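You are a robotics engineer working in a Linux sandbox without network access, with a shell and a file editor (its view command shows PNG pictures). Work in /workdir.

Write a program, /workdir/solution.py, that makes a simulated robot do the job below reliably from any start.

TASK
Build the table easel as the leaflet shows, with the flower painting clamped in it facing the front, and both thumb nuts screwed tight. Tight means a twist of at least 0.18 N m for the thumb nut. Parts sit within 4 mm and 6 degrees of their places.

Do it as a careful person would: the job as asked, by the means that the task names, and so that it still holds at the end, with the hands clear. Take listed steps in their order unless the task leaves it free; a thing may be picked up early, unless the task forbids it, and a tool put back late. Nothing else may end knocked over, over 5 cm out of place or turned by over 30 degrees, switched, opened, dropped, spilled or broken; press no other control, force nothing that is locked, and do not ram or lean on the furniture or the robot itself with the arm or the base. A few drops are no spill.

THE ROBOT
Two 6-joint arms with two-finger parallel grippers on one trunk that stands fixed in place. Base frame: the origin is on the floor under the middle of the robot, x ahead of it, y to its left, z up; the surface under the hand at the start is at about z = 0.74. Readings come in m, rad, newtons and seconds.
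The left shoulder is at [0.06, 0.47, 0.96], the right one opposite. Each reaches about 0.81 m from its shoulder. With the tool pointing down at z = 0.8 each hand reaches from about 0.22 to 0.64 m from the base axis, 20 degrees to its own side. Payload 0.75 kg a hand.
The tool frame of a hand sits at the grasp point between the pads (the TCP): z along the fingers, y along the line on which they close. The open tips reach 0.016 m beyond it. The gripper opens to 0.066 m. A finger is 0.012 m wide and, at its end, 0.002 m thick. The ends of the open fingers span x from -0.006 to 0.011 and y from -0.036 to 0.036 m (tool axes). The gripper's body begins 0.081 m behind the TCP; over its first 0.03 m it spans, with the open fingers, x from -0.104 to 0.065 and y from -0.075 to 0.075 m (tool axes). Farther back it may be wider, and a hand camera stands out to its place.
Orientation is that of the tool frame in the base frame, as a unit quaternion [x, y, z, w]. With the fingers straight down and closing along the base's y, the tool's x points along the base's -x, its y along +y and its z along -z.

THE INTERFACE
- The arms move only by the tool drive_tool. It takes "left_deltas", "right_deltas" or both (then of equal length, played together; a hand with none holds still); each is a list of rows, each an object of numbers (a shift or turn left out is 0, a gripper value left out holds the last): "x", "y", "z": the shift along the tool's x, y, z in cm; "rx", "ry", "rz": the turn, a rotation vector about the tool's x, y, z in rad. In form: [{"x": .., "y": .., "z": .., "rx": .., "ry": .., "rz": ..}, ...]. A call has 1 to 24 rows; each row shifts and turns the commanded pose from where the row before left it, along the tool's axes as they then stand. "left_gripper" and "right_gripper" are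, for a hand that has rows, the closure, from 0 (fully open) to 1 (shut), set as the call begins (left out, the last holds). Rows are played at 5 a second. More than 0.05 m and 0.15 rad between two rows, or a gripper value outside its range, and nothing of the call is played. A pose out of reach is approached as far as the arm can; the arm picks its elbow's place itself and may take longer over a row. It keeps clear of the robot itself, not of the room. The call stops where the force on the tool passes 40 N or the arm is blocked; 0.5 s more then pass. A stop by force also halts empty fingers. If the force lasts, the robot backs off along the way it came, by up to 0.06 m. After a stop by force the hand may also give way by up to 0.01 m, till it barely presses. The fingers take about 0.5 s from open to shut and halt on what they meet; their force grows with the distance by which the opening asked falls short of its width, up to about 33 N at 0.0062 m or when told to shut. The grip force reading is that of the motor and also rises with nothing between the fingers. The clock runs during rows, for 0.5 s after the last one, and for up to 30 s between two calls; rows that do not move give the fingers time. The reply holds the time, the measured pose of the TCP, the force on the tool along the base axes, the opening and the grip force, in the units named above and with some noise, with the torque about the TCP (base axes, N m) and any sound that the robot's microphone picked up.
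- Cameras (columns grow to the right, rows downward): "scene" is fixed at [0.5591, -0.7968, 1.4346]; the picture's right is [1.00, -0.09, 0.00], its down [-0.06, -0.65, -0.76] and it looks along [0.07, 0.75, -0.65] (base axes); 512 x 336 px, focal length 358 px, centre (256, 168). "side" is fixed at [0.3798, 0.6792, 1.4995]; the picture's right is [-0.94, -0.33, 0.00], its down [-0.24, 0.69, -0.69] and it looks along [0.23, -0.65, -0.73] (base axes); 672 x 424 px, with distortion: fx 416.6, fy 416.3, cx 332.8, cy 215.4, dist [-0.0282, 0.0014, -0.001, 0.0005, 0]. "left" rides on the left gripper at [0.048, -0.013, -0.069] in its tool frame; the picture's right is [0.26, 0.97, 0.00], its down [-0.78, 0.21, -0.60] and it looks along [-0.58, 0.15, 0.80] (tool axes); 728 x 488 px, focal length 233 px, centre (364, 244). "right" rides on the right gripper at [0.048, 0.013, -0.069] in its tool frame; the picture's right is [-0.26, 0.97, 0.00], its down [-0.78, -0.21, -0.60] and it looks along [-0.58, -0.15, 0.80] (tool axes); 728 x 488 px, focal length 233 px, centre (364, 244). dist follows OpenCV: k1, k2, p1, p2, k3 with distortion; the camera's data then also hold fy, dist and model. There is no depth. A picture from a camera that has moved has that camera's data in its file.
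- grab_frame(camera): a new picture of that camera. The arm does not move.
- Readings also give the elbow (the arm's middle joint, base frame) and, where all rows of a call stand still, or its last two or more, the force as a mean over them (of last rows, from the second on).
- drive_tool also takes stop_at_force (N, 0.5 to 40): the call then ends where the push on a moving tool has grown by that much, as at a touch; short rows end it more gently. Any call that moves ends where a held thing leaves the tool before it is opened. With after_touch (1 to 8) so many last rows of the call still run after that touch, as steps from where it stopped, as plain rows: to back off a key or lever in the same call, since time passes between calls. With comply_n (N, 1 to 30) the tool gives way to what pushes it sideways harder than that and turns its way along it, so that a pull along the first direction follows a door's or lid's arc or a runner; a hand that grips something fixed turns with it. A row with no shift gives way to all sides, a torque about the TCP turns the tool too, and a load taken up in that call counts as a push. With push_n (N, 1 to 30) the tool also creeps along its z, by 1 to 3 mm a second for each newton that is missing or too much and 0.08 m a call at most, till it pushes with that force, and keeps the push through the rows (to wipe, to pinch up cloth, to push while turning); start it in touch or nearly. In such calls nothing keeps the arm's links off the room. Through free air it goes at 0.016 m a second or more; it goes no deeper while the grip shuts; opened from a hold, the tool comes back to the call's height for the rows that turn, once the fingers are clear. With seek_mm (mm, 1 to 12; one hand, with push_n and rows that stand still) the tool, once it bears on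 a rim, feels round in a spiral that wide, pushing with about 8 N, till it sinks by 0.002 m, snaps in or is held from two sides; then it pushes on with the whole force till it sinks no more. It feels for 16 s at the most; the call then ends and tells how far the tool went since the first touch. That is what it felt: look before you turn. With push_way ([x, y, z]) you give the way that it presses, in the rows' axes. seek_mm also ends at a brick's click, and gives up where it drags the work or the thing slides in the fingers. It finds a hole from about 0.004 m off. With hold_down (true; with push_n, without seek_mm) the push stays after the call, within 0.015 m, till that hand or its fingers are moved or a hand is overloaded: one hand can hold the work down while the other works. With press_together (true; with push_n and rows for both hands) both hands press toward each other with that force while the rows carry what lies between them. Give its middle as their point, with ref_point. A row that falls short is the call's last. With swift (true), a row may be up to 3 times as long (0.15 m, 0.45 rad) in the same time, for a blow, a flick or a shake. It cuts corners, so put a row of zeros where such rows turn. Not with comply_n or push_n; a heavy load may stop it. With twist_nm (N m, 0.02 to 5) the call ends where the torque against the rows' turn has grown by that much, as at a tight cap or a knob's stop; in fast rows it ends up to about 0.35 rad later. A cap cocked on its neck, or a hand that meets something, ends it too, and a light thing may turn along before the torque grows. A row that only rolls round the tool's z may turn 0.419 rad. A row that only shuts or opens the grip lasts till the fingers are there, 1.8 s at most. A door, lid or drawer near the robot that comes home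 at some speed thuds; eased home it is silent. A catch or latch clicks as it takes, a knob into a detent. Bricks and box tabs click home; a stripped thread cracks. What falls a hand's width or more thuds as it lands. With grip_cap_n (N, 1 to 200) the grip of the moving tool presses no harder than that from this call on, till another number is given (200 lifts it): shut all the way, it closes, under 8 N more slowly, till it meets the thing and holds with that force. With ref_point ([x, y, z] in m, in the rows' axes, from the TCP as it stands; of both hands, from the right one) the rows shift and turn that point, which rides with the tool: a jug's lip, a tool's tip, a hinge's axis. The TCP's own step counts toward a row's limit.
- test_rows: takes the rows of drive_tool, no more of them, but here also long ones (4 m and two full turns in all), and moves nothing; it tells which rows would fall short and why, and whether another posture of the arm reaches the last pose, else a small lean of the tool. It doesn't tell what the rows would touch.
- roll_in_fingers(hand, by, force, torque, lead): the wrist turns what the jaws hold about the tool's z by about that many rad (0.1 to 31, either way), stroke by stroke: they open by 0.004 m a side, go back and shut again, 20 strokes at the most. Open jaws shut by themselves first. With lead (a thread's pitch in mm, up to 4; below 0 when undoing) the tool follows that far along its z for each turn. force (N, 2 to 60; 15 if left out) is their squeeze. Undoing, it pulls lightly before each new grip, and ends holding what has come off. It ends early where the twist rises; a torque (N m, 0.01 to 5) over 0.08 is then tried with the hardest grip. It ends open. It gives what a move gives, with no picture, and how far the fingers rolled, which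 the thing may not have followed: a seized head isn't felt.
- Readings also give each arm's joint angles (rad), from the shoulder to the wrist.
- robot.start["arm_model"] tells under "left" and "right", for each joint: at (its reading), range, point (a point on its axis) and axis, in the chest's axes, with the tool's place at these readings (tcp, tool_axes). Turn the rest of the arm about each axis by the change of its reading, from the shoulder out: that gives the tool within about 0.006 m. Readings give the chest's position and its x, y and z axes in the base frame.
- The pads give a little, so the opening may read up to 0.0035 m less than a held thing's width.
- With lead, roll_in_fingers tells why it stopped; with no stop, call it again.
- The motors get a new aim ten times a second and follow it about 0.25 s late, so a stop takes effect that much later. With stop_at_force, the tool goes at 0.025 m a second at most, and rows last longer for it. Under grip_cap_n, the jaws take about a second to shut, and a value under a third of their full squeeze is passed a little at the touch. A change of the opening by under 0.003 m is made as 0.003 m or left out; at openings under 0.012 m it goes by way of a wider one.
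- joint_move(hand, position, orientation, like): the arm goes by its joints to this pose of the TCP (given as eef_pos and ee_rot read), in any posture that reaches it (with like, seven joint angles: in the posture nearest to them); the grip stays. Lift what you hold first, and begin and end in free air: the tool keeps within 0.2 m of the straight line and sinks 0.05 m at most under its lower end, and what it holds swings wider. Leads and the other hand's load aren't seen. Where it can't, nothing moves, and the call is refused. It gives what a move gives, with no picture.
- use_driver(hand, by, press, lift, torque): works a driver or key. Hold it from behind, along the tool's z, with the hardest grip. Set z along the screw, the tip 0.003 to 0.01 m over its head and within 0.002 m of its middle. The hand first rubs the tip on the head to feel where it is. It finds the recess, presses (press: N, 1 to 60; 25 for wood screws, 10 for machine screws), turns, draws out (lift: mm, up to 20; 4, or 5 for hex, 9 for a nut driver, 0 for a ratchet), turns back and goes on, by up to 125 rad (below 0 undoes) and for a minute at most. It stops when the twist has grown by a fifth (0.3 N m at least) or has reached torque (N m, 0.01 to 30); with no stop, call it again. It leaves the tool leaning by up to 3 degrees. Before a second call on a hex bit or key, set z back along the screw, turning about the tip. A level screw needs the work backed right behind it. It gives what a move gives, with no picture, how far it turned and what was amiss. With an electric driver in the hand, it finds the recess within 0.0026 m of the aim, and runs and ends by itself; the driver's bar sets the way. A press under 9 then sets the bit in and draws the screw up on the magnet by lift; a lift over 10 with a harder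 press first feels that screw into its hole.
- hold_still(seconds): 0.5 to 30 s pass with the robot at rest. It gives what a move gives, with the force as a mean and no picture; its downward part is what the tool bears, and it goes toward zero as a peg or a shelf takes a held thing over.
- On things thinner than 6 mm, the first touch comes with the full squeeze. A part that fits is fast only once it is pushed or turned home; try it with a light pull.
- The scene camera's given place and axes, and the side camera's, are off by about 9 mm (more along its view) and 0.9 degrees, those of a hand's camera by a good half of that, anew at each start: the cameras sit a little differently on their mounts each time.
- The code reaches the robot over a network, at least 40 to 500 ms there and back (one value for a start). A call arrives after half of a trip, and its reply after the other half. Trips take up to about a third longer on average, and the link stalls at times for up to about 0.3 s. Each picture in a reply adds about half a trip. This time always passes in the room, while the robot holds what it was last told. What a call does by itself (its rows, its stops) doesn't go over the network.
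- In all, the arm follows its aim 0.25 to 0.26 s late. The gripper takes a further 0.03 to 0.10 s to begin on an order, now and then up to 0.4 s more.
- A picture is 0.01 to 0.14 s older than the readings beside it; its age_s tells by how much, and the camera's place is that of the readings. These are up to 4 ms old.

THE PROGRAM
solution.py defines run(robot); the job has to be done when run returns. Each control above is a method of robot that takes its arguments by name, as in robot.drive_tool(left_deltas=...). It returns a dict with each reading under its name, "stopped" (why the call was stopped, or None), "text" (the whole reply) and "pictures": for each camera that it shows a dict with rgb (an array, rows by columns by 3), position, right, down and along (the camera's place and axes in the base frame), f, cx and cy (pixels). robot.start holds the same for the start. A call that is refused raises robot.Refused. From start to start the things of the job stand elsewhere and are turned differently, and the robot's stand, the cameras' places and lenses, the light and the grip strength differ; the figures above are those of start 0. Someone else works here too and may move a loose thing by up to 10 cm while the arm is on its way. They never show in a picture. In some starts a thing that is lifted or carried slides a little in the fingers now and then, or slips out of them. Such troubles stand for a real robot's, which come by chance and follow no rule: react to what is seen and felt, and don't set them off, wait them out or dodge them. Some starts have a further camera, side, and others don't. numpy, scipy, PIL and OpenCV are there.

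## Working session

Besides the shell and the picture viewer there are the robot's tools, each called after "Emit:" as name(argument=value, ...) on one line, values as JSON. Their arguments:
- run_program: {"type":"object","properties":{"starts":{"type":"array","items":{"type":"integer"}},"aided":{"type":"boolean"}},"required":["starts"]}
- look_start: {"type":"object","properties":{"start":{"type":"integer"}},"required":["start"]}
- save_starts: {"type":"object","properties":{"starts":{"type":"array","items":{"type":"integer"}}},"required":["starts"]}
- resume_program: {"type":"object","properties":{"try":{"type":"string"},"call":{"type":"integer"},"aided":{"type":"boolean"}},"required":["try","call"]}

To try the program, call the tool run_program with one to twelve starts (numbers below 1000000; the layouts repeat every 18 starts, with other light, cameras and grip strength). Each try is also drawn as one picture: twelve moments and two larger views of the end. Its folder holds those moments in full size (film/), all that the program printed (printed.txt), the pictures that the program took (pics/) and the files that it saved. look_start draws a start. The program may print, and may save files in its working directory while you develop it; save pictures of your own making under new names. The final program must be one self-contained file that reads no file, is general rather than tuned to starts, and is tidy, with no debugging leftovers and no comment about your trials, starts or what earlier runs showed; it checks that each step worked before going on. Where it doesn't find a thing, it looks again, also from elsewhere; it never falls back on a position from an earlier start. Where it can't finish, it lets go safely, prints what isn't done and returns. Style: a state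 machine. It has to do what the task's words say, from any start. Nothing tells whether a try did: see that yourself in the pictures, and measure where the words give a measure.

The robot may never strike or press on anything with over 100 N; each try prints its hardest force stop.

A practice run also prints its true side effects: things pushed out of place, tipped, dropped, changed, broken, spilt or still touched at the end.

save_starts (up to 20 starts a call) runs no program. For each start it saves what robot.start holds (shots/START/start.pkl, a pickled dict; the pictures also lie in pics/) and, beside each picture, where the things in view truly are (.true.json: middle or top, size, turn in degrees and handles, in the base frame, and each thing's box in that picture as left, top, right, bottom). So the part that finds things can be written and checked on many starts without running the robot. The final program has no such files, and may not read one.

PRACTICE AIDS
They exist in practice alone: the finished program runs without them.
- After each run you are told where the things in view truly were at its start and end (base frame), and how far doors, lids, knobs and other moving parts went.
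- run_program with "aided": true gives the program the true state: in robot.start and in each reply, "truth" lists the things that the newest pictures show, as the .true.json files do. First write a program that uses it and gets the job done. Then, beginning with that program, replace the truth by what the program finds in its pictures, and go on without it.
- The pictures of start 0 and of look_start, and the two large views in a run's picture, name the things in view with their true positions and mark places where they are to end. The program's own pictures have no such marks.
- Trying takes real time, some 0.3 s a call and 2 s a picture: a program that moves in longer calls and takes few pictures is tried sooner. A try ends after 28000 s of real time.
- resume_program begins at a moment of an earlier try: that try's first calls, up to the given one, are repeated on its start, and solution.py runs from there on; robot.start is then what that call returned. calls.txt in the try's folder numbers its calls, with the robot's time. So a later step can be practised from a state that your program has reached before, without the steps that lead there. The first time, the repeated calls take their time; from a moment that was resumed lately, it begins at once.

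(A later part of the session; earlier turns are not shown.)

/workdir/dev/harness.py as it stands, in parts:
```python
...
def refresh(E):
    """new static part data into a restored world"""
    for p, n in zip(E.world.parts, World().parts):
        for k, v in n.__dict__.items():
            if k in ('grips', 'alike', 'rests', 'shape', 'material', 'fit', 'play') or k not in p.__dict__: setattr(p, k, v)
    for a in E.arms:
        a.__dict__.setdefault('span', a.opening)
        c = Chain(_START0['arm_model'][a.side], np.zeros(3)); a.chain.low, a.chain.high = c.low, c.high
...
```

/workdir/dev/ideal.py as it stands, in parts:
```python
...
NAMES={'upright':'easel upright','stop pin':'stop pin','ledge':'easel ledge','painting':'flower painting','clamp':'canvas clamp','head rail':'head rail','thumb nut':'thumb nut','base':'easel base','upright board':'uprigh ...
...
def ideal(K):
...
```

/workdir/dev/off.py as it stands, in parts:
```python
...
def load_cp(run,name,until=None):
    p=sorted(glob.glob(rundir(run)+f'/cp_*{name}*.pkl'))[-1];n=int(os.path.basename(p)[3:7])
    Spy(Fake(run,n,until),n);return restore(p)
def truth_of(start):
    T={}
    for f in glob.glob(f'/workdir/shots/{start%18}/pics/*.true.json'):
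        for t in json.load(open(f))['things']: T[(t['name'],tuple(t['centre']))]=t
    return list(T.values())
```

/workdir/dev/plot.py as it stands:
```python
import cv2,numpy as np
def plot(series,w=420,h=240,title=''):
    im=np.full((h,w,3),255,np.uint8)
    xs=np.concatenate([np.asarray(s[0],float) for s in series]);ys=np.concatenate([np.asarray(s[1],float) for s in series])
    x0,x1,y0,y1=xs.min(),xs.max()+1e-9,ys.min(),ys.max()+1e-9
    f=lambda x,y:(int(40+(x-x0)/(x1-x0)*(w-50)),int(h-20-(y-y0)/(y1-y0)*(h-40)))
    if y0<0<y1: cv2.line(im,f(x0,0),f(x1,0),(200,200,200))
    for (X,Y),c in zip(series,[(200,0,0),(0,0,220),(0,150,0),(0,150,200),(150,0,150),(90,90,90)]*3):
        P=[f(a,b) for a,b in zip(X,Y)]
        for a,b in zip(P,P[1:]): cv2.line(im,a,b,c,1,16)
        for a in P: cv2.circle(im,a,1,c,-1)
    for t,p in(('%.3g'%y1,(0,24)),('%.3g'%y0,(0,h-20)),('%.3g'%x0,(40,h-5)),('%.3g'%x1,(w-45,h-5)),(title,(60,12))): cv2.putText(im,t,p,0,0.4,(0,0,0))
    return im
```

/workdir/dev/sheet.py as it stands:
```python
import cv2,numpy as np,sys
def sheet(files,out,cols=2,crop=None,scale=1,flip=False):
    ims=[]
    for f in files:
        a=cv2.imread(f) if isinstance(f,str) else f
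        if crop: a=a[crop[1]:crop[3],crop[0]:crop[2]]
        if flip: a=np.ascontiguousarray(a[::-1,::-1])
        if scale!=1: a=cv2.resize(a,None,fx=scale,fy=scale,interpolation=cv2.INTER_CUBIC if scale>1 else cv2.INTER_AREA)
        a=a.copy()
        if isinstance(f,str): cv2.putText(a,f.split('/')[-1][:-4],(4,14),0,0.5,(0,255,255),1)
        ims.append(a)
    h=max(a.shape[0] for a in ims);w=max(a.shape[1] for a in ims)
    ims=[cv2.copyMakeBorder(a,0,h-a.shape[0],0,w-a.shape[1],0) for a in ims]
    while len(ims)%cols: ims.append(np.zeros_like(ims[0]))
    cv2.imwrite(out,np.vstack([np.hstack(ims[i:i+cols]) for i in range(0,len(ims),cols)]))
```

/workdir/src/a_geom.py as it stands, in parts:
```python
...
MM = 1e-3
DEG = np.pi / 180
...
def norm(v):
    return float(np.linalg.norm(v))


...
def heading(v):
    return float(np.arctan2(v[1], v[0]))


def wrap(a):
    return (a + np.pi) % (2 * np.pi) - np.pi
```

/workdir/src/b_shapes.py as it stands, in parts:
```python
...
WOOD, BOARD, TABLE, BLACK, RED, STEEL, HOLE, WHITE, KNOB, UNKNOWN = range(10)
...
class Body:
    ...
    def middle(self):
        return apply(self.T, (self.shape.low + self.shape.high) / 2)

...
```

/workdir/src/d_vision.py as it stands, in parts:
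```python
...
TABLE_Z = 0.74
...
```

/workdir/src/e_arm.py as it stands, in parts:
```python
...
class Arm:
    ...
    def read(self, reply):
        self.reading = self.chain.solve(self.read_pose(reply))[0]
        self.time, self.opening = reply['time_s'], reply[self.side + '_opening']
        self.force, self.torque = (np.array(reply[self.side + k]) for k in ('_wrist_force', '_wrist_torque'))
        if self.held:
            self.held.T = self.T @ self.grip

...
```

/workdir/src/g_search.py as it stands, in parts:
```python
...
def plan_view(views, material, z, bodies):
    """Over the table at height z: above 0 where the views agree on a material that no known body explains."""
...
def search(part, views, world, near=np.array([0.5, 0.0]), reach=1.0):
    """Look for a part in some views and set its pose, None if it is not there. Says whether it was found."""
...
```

```bash
cd /workdir; cat > dev/s9.py <<'E'
exec(open('/workdir/dev/off.py').read()); exec(open('/workdir/dev/ideal.py').read())
def compare(W,K):
    T=truth_of(K); out=[]
    for p in W.parts:
        c=[t for t in T if t['name']==NAMES[p.name]]
        if p.T is None: out.append(p.name[:3]+':LOST'); continue
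        if not c: out.append(p.name[:3]+':? %.2f'%p.worth); continue
        t=min(c,key=lambda t:norm(t['centre']-p.middle())); d=norm(t['centre']-p.middle())/MM
        tilt=np.degrees(np.arccos(p.T[2,2])); yaw=0
        if len(p.alike)<3 and p not in W.uprights: yaw=np.degrees(wrap((heading(p.T[:3,0])-(t['yaw']+90)*DEG)*len(p.alike)))/len(p.alike)
        bad=d>4 or abs(yaw)>3 or abs(tilt-t['tilt'])>7
        out.append('%s:%.0f'%(p.name[:3],100*p.worth)+(' [d%.0f y%.0f t%.0f/%d]'%(d,yaw,tilt,t['tilt']) if bad else ''))
    return ' '.join(out)
if __name__=='__main__':
  for K in map(int,sys.argv[1:]):
    job=load_cp(f'037_start{K}','seen'); refresh(job); W=job.world; t=time.process_time()
    W.base.worth=1
    if hasattr(job,'account'): job.account(job.seen)
    else:
        for p in W.parts[1:]: search(p,job.seen,W)
    print(K,compare(W,K),'%.0fs'%(time.process_time()-t),flush=True)
E
(OMP_NUM_THREADS=1 python dev/s9.py 1 3 4 5 6 > /tmp/a.txt 2>&1 &  OMP_NUM_THREADS=1 python dev/s9.py 8 11 13 16 > /tmp/b.txt 2>&1; wait); cat /tmp/a.txt /tmp/b.txt
```

```text
1 bas:100 [d5 y-0 t0/0] upr:79 [d5 y-1 t0/0] rai:LOST pai:LOST led:73 [d5 y-1 t1/0] cla:51 [d5 y-1 t1/0] upr:97 [d5 y0 t90/90] upr:98 hea:49 [d4 y-1 t1/0] sto:79 [d5 y0 t0/0] sto:68 [d4 y0 t0/0] thu:95 [d6 y0 t0/0] thu:74 [d5 y0 t3/0] 27s
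3 bas:100 [d9 y-1 t0/0] upr:80 [d7 y-1 t0/0] rai:? 0.70 pai:65 [d29 y178 t4/0] led:97 [d9 y-1 t1/0] cla:99 [d9 y-1 t1/0] upr:96 [d7 y0 t90/90] upr:98 [d8 y0 t90/90] hea:99 [d10 y-1 t1/0] sto:79 [d8 y0 t1/0] sto:79 [d6 y0 t3/6] thu:97 [d6 y0 t1/0] thu:LOST 22s
4 bas:100 [d4 y-0 t0/0] upr:74 rai:66 [d6 y-0 t0/0] pai:LOST led:90 [d5 y-0 t1/0] cla:96 [d5 y-0 t1/0] upr:96 upr:98 hea:98 [d5 y-0 t1/0] sto:78 sto:75 thu:69 thu:63 [d2 y0 t175/24] 29s
5 bas:100 [d6 y1 t0/0] upr:79 rai:68 [d8 y0 t0/0] pai:LOST led:97 [d6 y0 t0/0] cla:99 [d7 y0 t1/0] upr:98 [d4 y0 t90/90] upr:98 [d5 y0 t90/90] hea:96 [d8 y1 t1/0] sto:72 sto:69 [d261 y0 t88/0] thu:97 [d4 y0 t3/0] thu:68 [d4 y0 t1/0] 24s
6 bas:100 [d5 y0 t0/0] upr:73 [d5 y0 t0/0] rai:60 [d4 y-0 t0/0] pai:LOST led:94 [d4 y0 t0/0] cla:96 upr:97 [d4 y0 t90/90] upr:98 [d5 y0 t90/90] hea:99 [d4 y-0 t2/0] sto:73 [d248 y0 t89/6] sto:66 [d5 y0 t3/6] thu:92 [d6 y0 t1/0] thu:83 [d5 y0 t2/0] 22s
8 bas:100 [d5 y-0 t0/0] upr:74 [d7 y-1 t0/0] rai:48 [d11 y-91 t1/0] pai:93 [d4 y-1 t1/0] led:79 cla:99 upr:95 [d7 y0 t90/90] upr:99 [d7 y0 t90/90] hea:99 [d4 y-1 t1/0] sto:73 [d7 y0 t3/0] sto:59 [d241 y0 t89/0] thu:86 [d7 y0 t1/0] thu:80 [d6 y0 t177/0] 26s
11 bas:100 upr:69 rai:70 pai:LOST led:99 cla:98 upr:98 upr:98 hea:98 sto:75 sto:54 [d179 y0 t89/0] thu:84 [d1 y0 t179/0] thu:69 [d2 y0 t175/28] 27s
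13 bas:100 [d7 y0 t0/0] upr:72 [d10 y0 t0/0] rai:67 [d6 y0 t0/0] pai:98 [d8 y0 t0/0] led:99 [d6 y0 t0/0] cla:97 [d5 y0 t1/0] upr:96 [d9 y0 t90/90] upr:98 [d10 y0 t90/90] hea:99 [d6 y0 t2/0] sto:72 [d11 y0 t2/0] sto:48 [d351 y0 t89/0] thu:81 [d10 y0 t180/0] thu:71 [d9 y0 t1/0] 28s
16 bas:100 [d5 y0 t0/0] upr:81 [d5 y0 t0/0] rai:63 [d8 y0 t0/0] pai:98 [d7 y0 t1/0] led:94 [d7 y-0 t1/0] cla:95 [d7 y0 t1/0] upr:98 [d5 y0 t90/90] upr:99 [d5 y0 t90/90] hea:99 [d7 y0 t3/0] sto:85 [d5 y0 t91/90] sto:79 [d5 y0 t0/0] thu:95 [d5 y0 t2/0] thu:LOST 20s
```

```bash
cd /workdir; cat > dev/s10.py <<'E'
exec(open('/workdir/dev/s9.py').read().split("if __name__")[0])
rows=[]
for K in map(int,sys.argv[1:]):
    job=load_cp(f'037_start{K}','seen'); refresh(job); W=job.world; row=[]
    for m,z in ((BOARD,8),(WHITE,116),(WHITE,126),(KNOB,17),(RED,35)):
        p=plan_view(job.seen,m,TABLE_Z+z*MM,[W.base])
        a=cv2.cvtColor(((p+1)*127).astype(np.uint8),cv2.COLOR_GRAY2BGR)
        row.append(a[20:210,40:-40][::-1,::-1].transpose(1,0,2)[:,::-1])
    rows.append(np.hstack(row))
a=np.vstack([np.hstack(rows[i:i+2]) for i in range(0,len(rows),2)])
cv2.imwrite('v/a.png',cv2.resize(a,None,fx=0.9,fy=0.9,interpolation=cv2.INTER_AREA))
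E
python dev/s10.py 1 3 6 16
```

```text
(no output)
```

View /workdir/v/a.png

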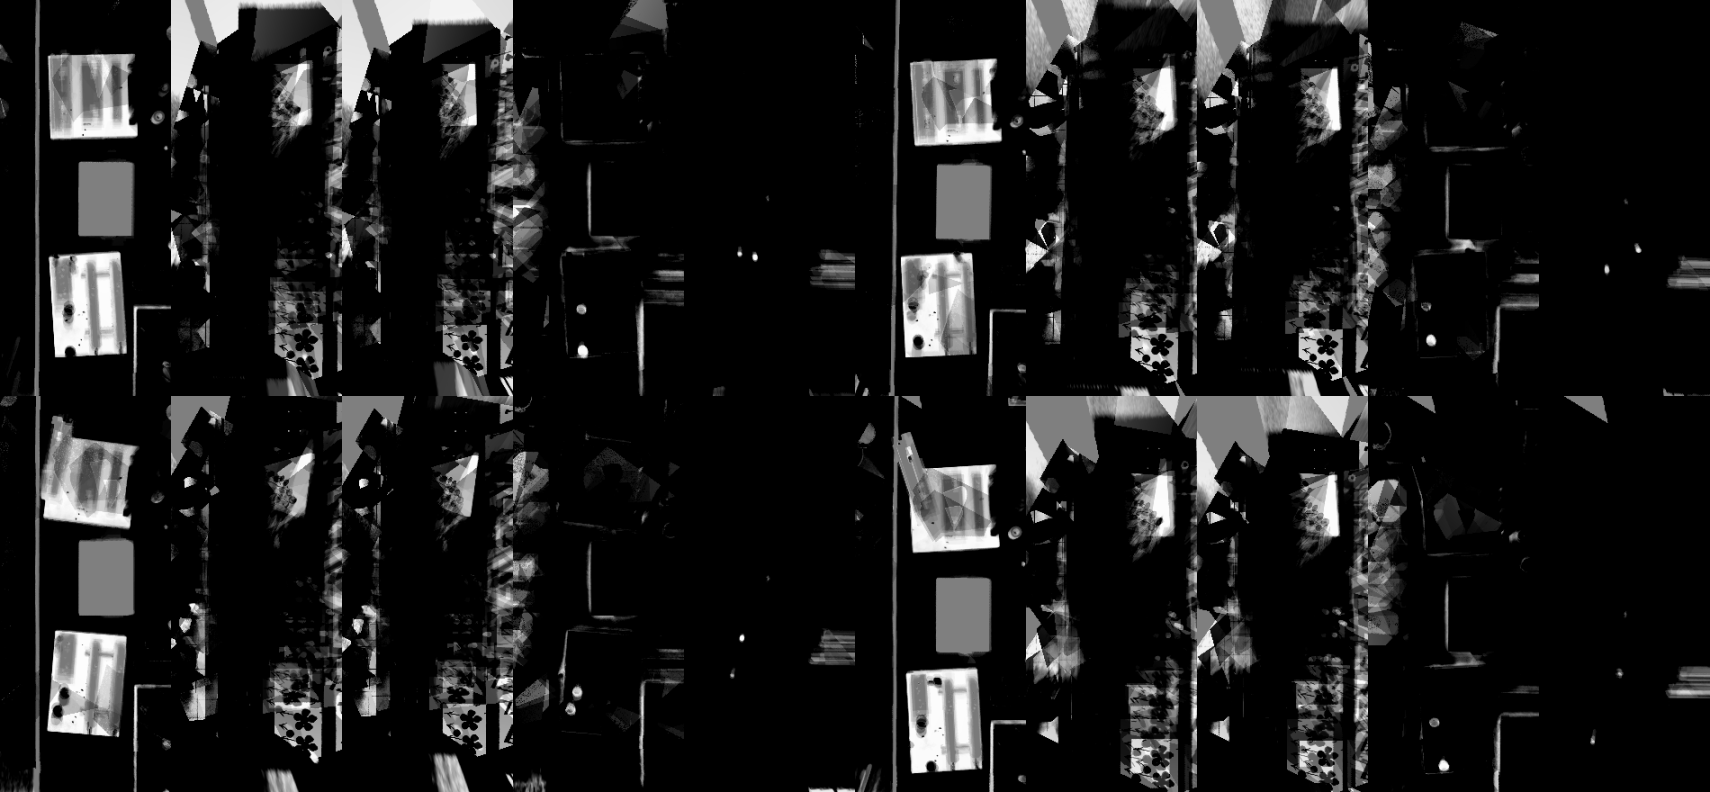

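```bash
cd /workdir && wc -l src/*.py && cat src/a_geom.py src/b_shapes.py
```

```text
   79 src/a_geom.py
  100 src/b_shapes.py
   68 src/c_kin.py
  194 src/d_vision.py
  305 src/e_arm.py
  169 src/f_parts.py
  216 src/g_search.py
  124 src/h_look.py
  170 src/i_plan.py
   90 src/j_hands.py
  223 src/k_job.py
 1738 total
from copy import copy
from functools import cached_property
from itertools import islice

import cv2
import numpy as np
from scipy.optimize import least_squares
from scipy.spatial import ConvexHull
from scipy.spatial.distance import cdist
from scipy.spatial.transform import Rotation

MM = 1e-3
DEG = np.pi / 180
X, Y, Z = np.eye(3)


# ---------------------------------------------------------------- geometry

def unit(v):
    v = np.asarray(v, float)
    return v / np.maximum(np.linalg.norm(v, axis=-1, keepdims=True), 1e-12)


def norm(v):
    return float(np.linalg.norm(v))


def rot(w):
    return cv2.Rodrigues(np.asarray(w, float))[0]


def rotvec(R):
    return Rotation.from_matrix(R).as_rotvec()


def pose(p=(0, 0, 0), R=np.eye(3)):
    T = np.eye(4)
    T[:3, :3], T[:3, 3] = R, p
    return T


def turn(axis, angle):
    return pose(R=rot(np.asarray(axis, float) * angle))


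def inv(T):
    return pose(-T[:3, :3].T @ T[:3, 3], T[:3, :3].T)


def tidy(T):
    """T without the rounding errors that long chains of products gather."""
    return pose(T[:3, 3], Rotation.from_matrix(T[:3, :3]).as_matrix())


def apply(T, points):
    return np.asarray(points, float) @ T[:3, :3].T + T[:3, 3]


def shifted(T, d):
    """T moved by d, given in the outer frame."""
    return pose(T[:3, 3] + d, T[:3, :3])


def nudged(T, d):
    """T moved by d[:3] and turned about its own origin by d[3:], in the outer frame."""
    return pose(T[:3, 3] + d[:3], rot(d[3:]) @ T[:3, :3])


def gap(A, B):
    """The nudge that takes B to A."""
    return np.r_[A[:3, 3] - B[:3, 3], rotvec(A[:3, :3] @ B[:3, :3].T)]


def heading(v):
    return float(np.arctan2(v[1], v[0]))


def wrap(a):
    return (a + np.pi) % (2 * np.pi) - np.pi


# ---------------------------------------------------------------- solids

WOOD, BOARD, TABLE, BLACK, RED, STEEL, HOLE, WHITE, KNOB, UNKNOWN = range(10)
COLOURS = np.array([[205, 162, 112], [80, 59, 45], [120, 120, 120], [40, 38, 36], [185, 50, 52], [140, 133, 128],
                    [45, 31, 20], [260, 245, 235], [66, 64, 65], [140, 135, 130]], float)


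class Solid:
    """A convex piece of one material, from its corners in mm."""

    def __init__(self, corners, material, lines=True):
        v = np.asarray(corners, float) * MM
        eq = ConvexHull(v).equations
        planes = eq[np.unique(np.round(eq, 5), axis=0, return_index=True)[1]]
        on = np.abs(v @ planes[:, :3].T + planes[:, 3]) < 1e-6
        self.corners, self.planes, self.material, self.edges = v, planes, material, []
        for a in range(len(v) if lines else 0):
            for b in range(a):
                both = np.flatnonzero(on[a] & on[b])
                if len(both) == 2:
                    self.edges.append((v[a], v[b], planes[both[0], :3], planes[both[1], :3]))


def box(x, y, z, material=WOOD):
    return Solid([(a, b, c) for a in x for b in y for c in z], material)


def stack(levels, material=WOOD):
    """A bar along z from rows of (z, half x, half y)."""
    return Solid([(a * hx, b * hy, z) for z, hx, hy in levels for a in (-1, 1) for b in (-1, 1)], material)


def rod(levels, material, at=(0, 0), axis=2, sides=20):
    """A round piece from rows of (place along the axis, radius)."""
    a = np.arange(sides) * 2 * np.pi / sides
    rings = [np.c_[at[0] + r * np.cos(a), at[1] + r * np.sin(a), np.full(sides, h)] for h, r in levels]
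    return Solid(np.roll(np.vstack(rings), axis + 1, axis=1), material)


class Shape:
    """A union of solids, with points along its edges."""

    def __init__(self, solids, step=1.0 * MM):
        self.solids = solids
        self.planes = np.vstack([s.planes for s in solids])
        sizes = [len(s.planes) for s in solids]
        self.first = np.cumsum([0] + sizes[:-1])
        self.owner = np.repeat(np.arange(len(solids)), sizes)
        self.material = np.array([s.material for s in solids])
        self.corners = np.vstack([s.corners for s in solids])
        self.low, self.high = self.corners.min(0), self.corners.max(0)
        self.edges = np.array([e for s in solids for e in s.edges]).reshape(-1, 4, 3)
        counts = np.ceil(np.linalg.norm(self.edges[:, 1] - self.edges[:, 0], axis=1) / step).astype(int)
        self.edge = np.repeat(np.arange(len(counts)), counts)
        self.share = np.concatenate([(np.arange(n) + 0.5) / n for n in counts] + [[]])
        e = self.edges[self.edge]
        self.points = e[:, 0] + self.share[:, None] * (e[:, 1] - e[:, 0])
        self.steps = (e[:, 1] - e[:, 0]) / counts[self.edge, None]
        self.normals = e[:, 2:]
        self.smooth = np.sum(e[:, 2] * e[:, 3], axis=1) > 0.9
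        self.hull = self.points[np.unique(np.round(self.points / (10 * MM)), axis=0, return_index=True)[1]]

    def cast(self, origin, rays):
        """For each ray: how far it goes, and the normal and material that it meets."""
        far, normal, material = np.full(len(rays), np.inf), np.zeros((len(rays), 3)), np.zeros(len(rays), int)
        safe = np.where(np.abs(rays) < 1e-9, 1e-9, rays)
        a, b = (self.low - origin) / safe, (self.high - origin) / safe
        near = np.flatnonzero(np.maximum(np.minimum(a, b).max(1), 0) <= np.maximum(a, b).min(1))
        if len(near):
            slope = rays[near] @ self.planes[:, :3].T
            slope[np.abs(slope) < 1e-9] = 1e-9
            t = -(self.planes[:, :3] @ origin + self.planes[:, 3]) / slope
            entering = np.where(slope < 0, t, -np.inf)
            enter = np.maximum.reduceat(entering, self.first, axis=1)
            leave = np.minimum.reduceat(np.where(slope > 0, t, np.inf), self.first, axis=1)
            enter[(enter > leave) | (enter < 0)] = np.inf
            solid = enter.argmin(1)
            face = np.where(self.owner == solid[:, None], entering, -np.inf).argmax(1)
            far[near], normal[near], material[near] = enter.min(1), self.planes[face, :3], self.material[solid]
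        return far, normal, material

    def distance(self, points):
        """A lower bound of each point's distance, below 0 inside."""
        d = points @ self.planes[:, :3].T + self.planes[:, 3]
        return np.maximum.reduceat(d, self.first, axis=1).min(1)


class Body:
    """A shape at a pose; T is None while nobody knows where it is."""

    def __init__(self, name, shape, T=None):
        self.name, self.shape, self.T = name, shape, T

    def middle(self):
        return apply(self.T, (self.shape.low + self.shape.high) / 2)

    def corners(self):
        return apply(self.T, self.shape.corners)
```

```bash
cd /workdir && cat src/c_kin.py src/d_vision.py
```

```text
# ---------------------------------------------------------------- an arm's kinematics

def about(axis, angle):
    """Rotation matrices about a coordinate axis for an array of angles."""
    i, j = (axis + 1) % 3, (axis + 2) % 3
    R = np.zeros(np.shape(angle) + (3, 3))
    R[..., axis, axis] = 1
    R[..., i, i] = R[..., j, j] = np.cos(angle)
    R[..., j, i] = np.sin(angle)
    R[..., i, j] = -np.sin(angle)
    return R


class Chain:
    """Waist, shoulder, elbow, forearm roll, wrist pitch and wrist roll, as the robot's arm model gives them."""

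    USED = [0, 1, 3, 4, 5, 6]

    def __init__(self, model, chest):
        at, limits, point, axis = (np.array(model[k])[self.USED] for k in ('at', 'range', 'point', 'axis'))
        tool = np.array(model['tool_axes']).T
        upper, fore = point[2] - point[1], point[4] - point[2]
        self.shoulder = point[1] + chest
        self.upper, self.fore, self.hand = norm(upper), norm(fore), norm(model['tcp'] - point[4])
        self.sign = np.sign([axis[0, 2], 1, 1, axis[3] @ fore, 1, axis[5] @ tool[:, 2]])
        self.low, self.high = np.sort(limits * self.sign[:, None]).T + np.outer([1, -1], [5, 1.5, 2, 9, 6, 7]) * DEG
        self.low[2], self.low[4] = 0.5, 12 * DEG
        self.crook = np.arctan2(upper[:2] @ unit(fore[:2]), upper[2]) - at[1]
        self.flange = np.eye(3)
        self.flange = np.round(self.tool(at * self.sign)[:3, :3].T @ tool)

    def joints(self, q):
        """The places of the elbow and the wrist, and the forearm's axes."""
        waist = about(2, q[..., 0])
        forearm = waist @ about(1, q[..., 1] + q[..., 2])
        elbow = self.shoulder + self.upper * (waist @ about(1, q[..., 1] + self.crook))[..., 2]
        return elbow, elbow + self.fore * forearm[..., 2], forearm

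    def tool(self, q):
        _, wrist, forearm = self.joints(q)
        T = np.zeros(q.shape[:-1] + (4, 4))
        T[..., :3, :3] = forearm @ about(2, q[..., 3]) @ about(1, q[..., 4]) @ about(2, q[..., 5]) @ self.flange
        T[..., :3, 3], T[..., 3, 3] = wrist + self.hand * T[..., :3, 2], 1
        return T

    def jacobian(self, q, point):
        """How a point that rides on the tool shifts and turns with each joint."""
        elbow, wrist, forearm = self.joints(q)
        axes = np.array([Z, forearm[:, 1], forearm[:, 1], forearm[:, 2], forearm @ about(2, q[3])[:, 1],
                         self.tool(q)[:3, 2]])
        centres = np.array([self.shoulder, self.shoulder, elbow, wrist, wrist, wrist])
        return np.vstack([np.cross(axes, point - centres).T, axes.T])

    def solve(self, T):
        """Joint angles for tool poses, and how far inside their limits they lie (below 0: out of reach)."""
        w = T[..., :3, 3] - self.hand * T[..., :3, 2] - self.shoulder
        span = np.linalg.norm(w, axis=-1)
        cosine = (span ** 2 - self.upper ** 2 - self.fore ** 2) / (2 * self.upper * self.fore)
        bend = np.arccos(np.clip(cosine, -1, 1))
        lean = np.arctan2(np.hypot(w[..., 0], w[..., 1]), w[..., 2])
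        lean = lean - np.arctan2(self.fore * np.sin(bend), self.upper + self.fore * np.cos(bend))
        waist = np.arctan2(w[..., 1], w[..., 0])
        R = about(1, -lean - bend) @ about(2, -waist) @ T[..., :3, :3] @ self.flange.T
        q = np.stack([waist, lean - self.crook, bend + self.crook, np.arctan2(R[..., 1, 2], R[..., 0, 2]),
                      np.arccos(np.clip(R[..., 2, 2], -1, 1)), np.arctan2(R[..., 2, 1], -R[..., 2, 0])], axis=-1)
        return q, np.minimum(q - self.low, self.high - q).min(-1)


# ---------------------------------------------------------------- pictures

TABLE_Z = 0.74
MIX = np.array([[1 / 3, 1 / 3, 1 / 3], [0.9, 0, -0.9], [0.6, -1.2, 0.6]], np.float32)
UNITS = np.array([MM] * 3 + [DEG] * 3)


def camera_pose(picture):
    axes = np.column_stack([picture['right'], picture['down'], picture['along']])
    return pose(picture['position'], Rotation.from_matrix(axes).as_matrix())


class View:
    """A picture with its camera's pose T (x right, y down, z along) and what rides in front of that camera."""

    def __init__(self, picture, T, gain):
        self.rgb, self.T, self.gain = picture['rgb'], T, gain
        self.f, self.centre = picture['f'], np.array([picture['cx'] - 0.5, picture['cy'] - 0.5])
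        self.size = np.array(self.rgb.shape[1::-1])
        self.riders, self.others = [], []

    def colours(self):
        return self.rgb.astype(np.float32) * self.gain.astype(np.float32)

    @cached_property
    def image(self):
        return cv2.transform(self.colours(), MIX)

    def grippers(self):
        return [Body(b.name, b.shape, self.T @ b.T) for b in self.riders] + self.others

    def project(self, points):
        c = apply(inv(self.T), points)
        return c[..., :2] / np.maximum(c[..., 2:], 1e-4) * self.f + self.centre, c[..., 2]

    def rays(self, pixels):
        return unit(np.c_[(pixels - self.centre) / self.f, np.ones(len(pixels))]) @ self.T[:3, :3].T

    def inside(self, pixels, margin=3):
        return np.all((pixels > margin) & (pixels < self.size - 1 - margin), axis=-1)


def sample(image, pixels):
    p = pixels.astype(np.float32)
    return cv2.remap(image, p[..., 0], p[..., 1], cv2.INTER_LINEAR, borderMode=cv2.BORDER_REPLICATE)


def cast(bodies, origin, rays):
    """Cast rays at bodies and the table: distance, expected colour, material, number of the body."""
    down = rays[:, 2] < -1e-3
    far = np.where(down, (TABLE_Z - 4 * MM - origin[2]) / np.where(down, rays[:, 2], -1), np.inf)
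    material, up = np.where(far < 0.6, TABLE, UNKNOWN), np.ones(len(rays))
    which = np.full(len(rays), -1)
    for number, body in enumerate(bodies):
        t, n, m = body.shape.cast(apply(inv(body.T), origin), rays @ body.T[:3, :3])
        hit = t < far
        far[hit], material[hit], up[hit], which[hit] = t[hit], m[hit], n[hit] @ body.T[2, :3], number
    shade = np.interp(up, [-1, 0, 1], [0.35, 0.6, 1.0])
    return far, (COLOURS[material] * shade[:, None]) @ MIX.T, material, which


class Outline:
    """Points on the edges of one body that should show in a view, with the change of colour across them."""

    def __init__(self, view, body, world, spacing=3.0, most=200, clear=1.6):
        shape, eye, bodies = body.shape, view.T[:3, 3], world + view.grippers()
        places = apply(body.T, shape.points)
        pixel, depth = view.project(places)
        along = view.project(apply(body.T, shape.points + shape.steps))[0] - pixel
        facing = np.einsum('nij,nj->ni', shape.normals, apply(inv(body.T), eye) - shape.points) > 0
        keep = (depth > 0.02) & view.inside(pixel) & np.where(shape.smooth, facing.sum(1) == 1, facing.any(1))
        run = np.cumsum(np.linalg.norm(along, axis=1) * keep)
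        i = np.flatnonzero(keep & (np.diff(np.floor(run / max(spacing, run[-1] / (4 * most))), prepend=0) > 0))
        i = i[cast(bodies, eye, view.rays(pixel[i]))[0] > np.linalg.norm(places[i] - eye, axis=1) - 0.7 * MM]
        normal = unit(along[i]) @ np.array([[0, 1], [-1, 0]])
        beside = pixel[i] + np.array([-clear, -0.15, 0.15, clear])[:, None, None] * normal
        _, colour, material, _ = cast(bodies, eye, view.rays(beside.reshape(-1, 2)))
        colour, material = colour.reshape(4, -1, 3), material.reshape(4, -1)
        change = colour[2] - colour[1]
        stray = np.linalg.norm(colour[0] - colour[1], axis=1) + np.linalg.norm(colour[3] - colour[2], axis=1)
        size = np.linalg.norm(change, axis=1)
        vague = np.isin(material[1:3], (TABLE, UNKNOWN, STEEL)).any(0) & np.isin(material[1:3], (WOOD, RED)).any(0)
        change[vague, 0] *= 0.3
        good = np.flatnonzero((size > 22) & (stray < 0.7 * size))
        good = good[np.unique(np.linspace(0, len(good) - 1, min(most, len(good))).astype(int))]
        self.view, self.body, self.points = view, body, shape.points[i[good]]
        self.normal, self.change = normal[good], change[good]

    def __len__(self):
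        return len(self.points)

    def match(self, reach):
        """Look up to reach pixels across each edge for it; sets target and strength."""
        pixel = self.view.project(apply(self.body.T, self.points))[0]
        offsets = np.arange(-np.ceil(reach) - 2, np.ceil(reach) + 2.1, 0.5)
        along = self.normal @ np.array([[0, 1], [-1, 0]])
        line = pixel[:, None] + offsets[:, None] * self.normal[:, None]
        profile = sum(sample(self.view.image, line + k * along[:, None]) for k in (-1, 0, 1)) / 3
        slope = (profile[:, 4:] - profile[:, :-4] + profile[:, 3:-1] - profile[:, 1:-3]) / 1.5
        offsets = offsets[2:-2]
        size = np.linalg.norm(self.change, axis=1)
        response = np.einsum('nkc,nc->nk', slope, self.change / size[:, None])
        peak = (response[:, 1:-1] >= response[:, :-2]) & (response[:, 1:-1] > response[:, 2:])
        fair = response[:, 1:-1] > 0.45 * np.linalg.norm(slope[:, 1:-1], axis=2)
        worth = np.minimum(response[:, 1:-1], 0.7 * size[:, None]) * np.exp(-0.7 * (offsets[1:-1] / reach) ** 2)
        worth = worth * (peak & fair)
        k, rows = worth.argmax(1) + 1, np.arange(len(pixel))
        a, b, c = (response[rows, k + d] for d in (-1, 0, 1))
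        offset = offsets[k] + 0.25 * np.clip((a - c) / np.minimum(a - 2 * b + c, -1e-6), -1, 1)
        self.target = pixel + offset[:, None] * self.normal
        self.strength = np.clip(b / 25, 0.3, 1) * ((worth.max(1) > 0) & (b > np.maximum(6, 0.1 * size)))

    def misfit(self):
        """Distances from the targets in pixels, the points, and the distances' slopes by the points' places."""
        places = apply(self.body.T, self.points)
        c = apply(inv(self.view.T), places)
        z = np.maximum(c[:, 2:], 1e-3)
        r = np.sum((c[:, :2] / z * self.view.f + self.view.centre - self.target) * self.normal, axis=1)
        g = np.c_[self.normal, -np.sum(self.normal * c[:, :2], axis=1) / z[:, 0]] * self.view.f / z
        return r, places, g @ self.view.T[:3, :3].T


class Slack:
    """Bodies or views that may move as one, by about sigma (mm, degrees) along and about the axes of a frame.

    The anchor is where the first of them is expected; without one, that is where it stands.
    """

    def __init__(self, members, sigma, frame=None, anchor=None):
        self.members, self.sigma = members, np.repeat(sigma, 6 // len(sigma)) * UNITS
        frame = members[0].T if frame is None else frame
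        self.frame = frame if anchor is None else anchor @ inv(members[0].T) @ frame
        self.x = gap(inv(self.frame) @ frame, np.eye(4))

    def now(self):
        return self.frame @ pose(self.x[:3], rot(self.x[3:]))

    def move(self, x):
        before, self.x = inv(self.now()), x
        step = self.now() @ before
        for member in self.members:
            member.T = tidy(step @ member.T)

    def slopes(self, places, gradients):
        axes = self.frame[:3, :3]
        return np.c_[gradients @ axes, np.cross(places - apply(self.frame, self.x[:3]), gradients) @ axes]


def fit(views, bodies, slacks, world, reaches=(7, 5, 3, 2)):
    """Use the slack till the bodies' edges lie on the pictures' edges. Gives each body's (share found, points)."""
    prior = np.concatenate([s.sigma for s in slacks]) ** -2.0
    for reach in reaches:
        outlines = [o for o in (Outline(v, b, world) for v in views for b in bodies) if len(o) > 2]
        for o in outlines:
            o.match(reach)
        for _ in range(4):
            x = np.concatenate([s.x for s in slacks])
            H, g = np.diag(prior), prior * x
            for o in outlines:
                r, places, gradients = o.misfit()
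                sides = [(o.body in s.members) - (o.view in s.members) for s in slacks]
                J = np.hstack([side * s.slopes(places, gradients) if side else np.zeros((len(r), 6))
                               for side, s in zip(sides, slacks)])
                weighted = J.T * (o.strength / (1 + (r / (0.25 * reach)) ** 2))
                H, g = H + weighted @ J, g + weighted @ r
            for s, new in zip(slacks, (x - np.linalg.solve(H, g)).reshape(-1, 6)):
                s.move(new)
    spread = np.linalg.inv(H)
    for k, s in enumerate(slacks):
        s.spread = spread[6 * k:6 * k + 6, 6 * k:6 * k + 6]
    hits = {b: np.concatenate([[]] + [(np.abs(o.misfit()[0]) < 1) & (o.strength > 0) for o in outlines if o.body is b])
            for b in bodies}
    return {b: (h.sum() / (len(h) + 3), len(h)) for b, h in hits.items()}


def hunt(views, slack, world, blurs=(4.0, 2.5, 1.5), tries=1500):
    """A wide random search within the slack for the place where the edges show best."""
    dice, spread = np.random.default_rng(0), 1.0
    for blur in blurs:
        outlines = [o for o in (Outline(v, b, world, 5.0, 50) for v in views for b in slack.members) if len(o) > 2]
        xs = slack.x + dice.normal(size=(tries, 6)) * slack.sigma * spread * np.linspace(0, 1.3, tries)[:, None] ** 0.4
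        turns, score = Rotation.from_rotvec(xs[:, 3:]).as_matrix(), np.zeros(tries)
        for o in outlines:
            local = apply(inv(slack.now()) @ o.body.T, o.points)
            pixels = o.view.project(apply(slack.frame, local @ turns.transpose(0, 2, 1) + xs[:, None, :3]))[0]
            image, step = cv2.GaussianBlur(o.view.image, (0, 0), blur), o.normal * blur
            response = np.sum((sample(image, pixels + step) - sample(image, pixels - step)) * o.change, axis=2)
            score += np.clip(response / (0.45 * np.sum(o.change ** 2, axis=1)), -0.3, 1).sum(1)
        count = sum(map(len, outlines))
        slack.move(xs[np.argmax(score / (count + 1) - 0.004 * np.sum((xs / slack.sigma) ** 2, axis=1))])
        spread *= 0.4
    return score.max() / (count + 5)
```

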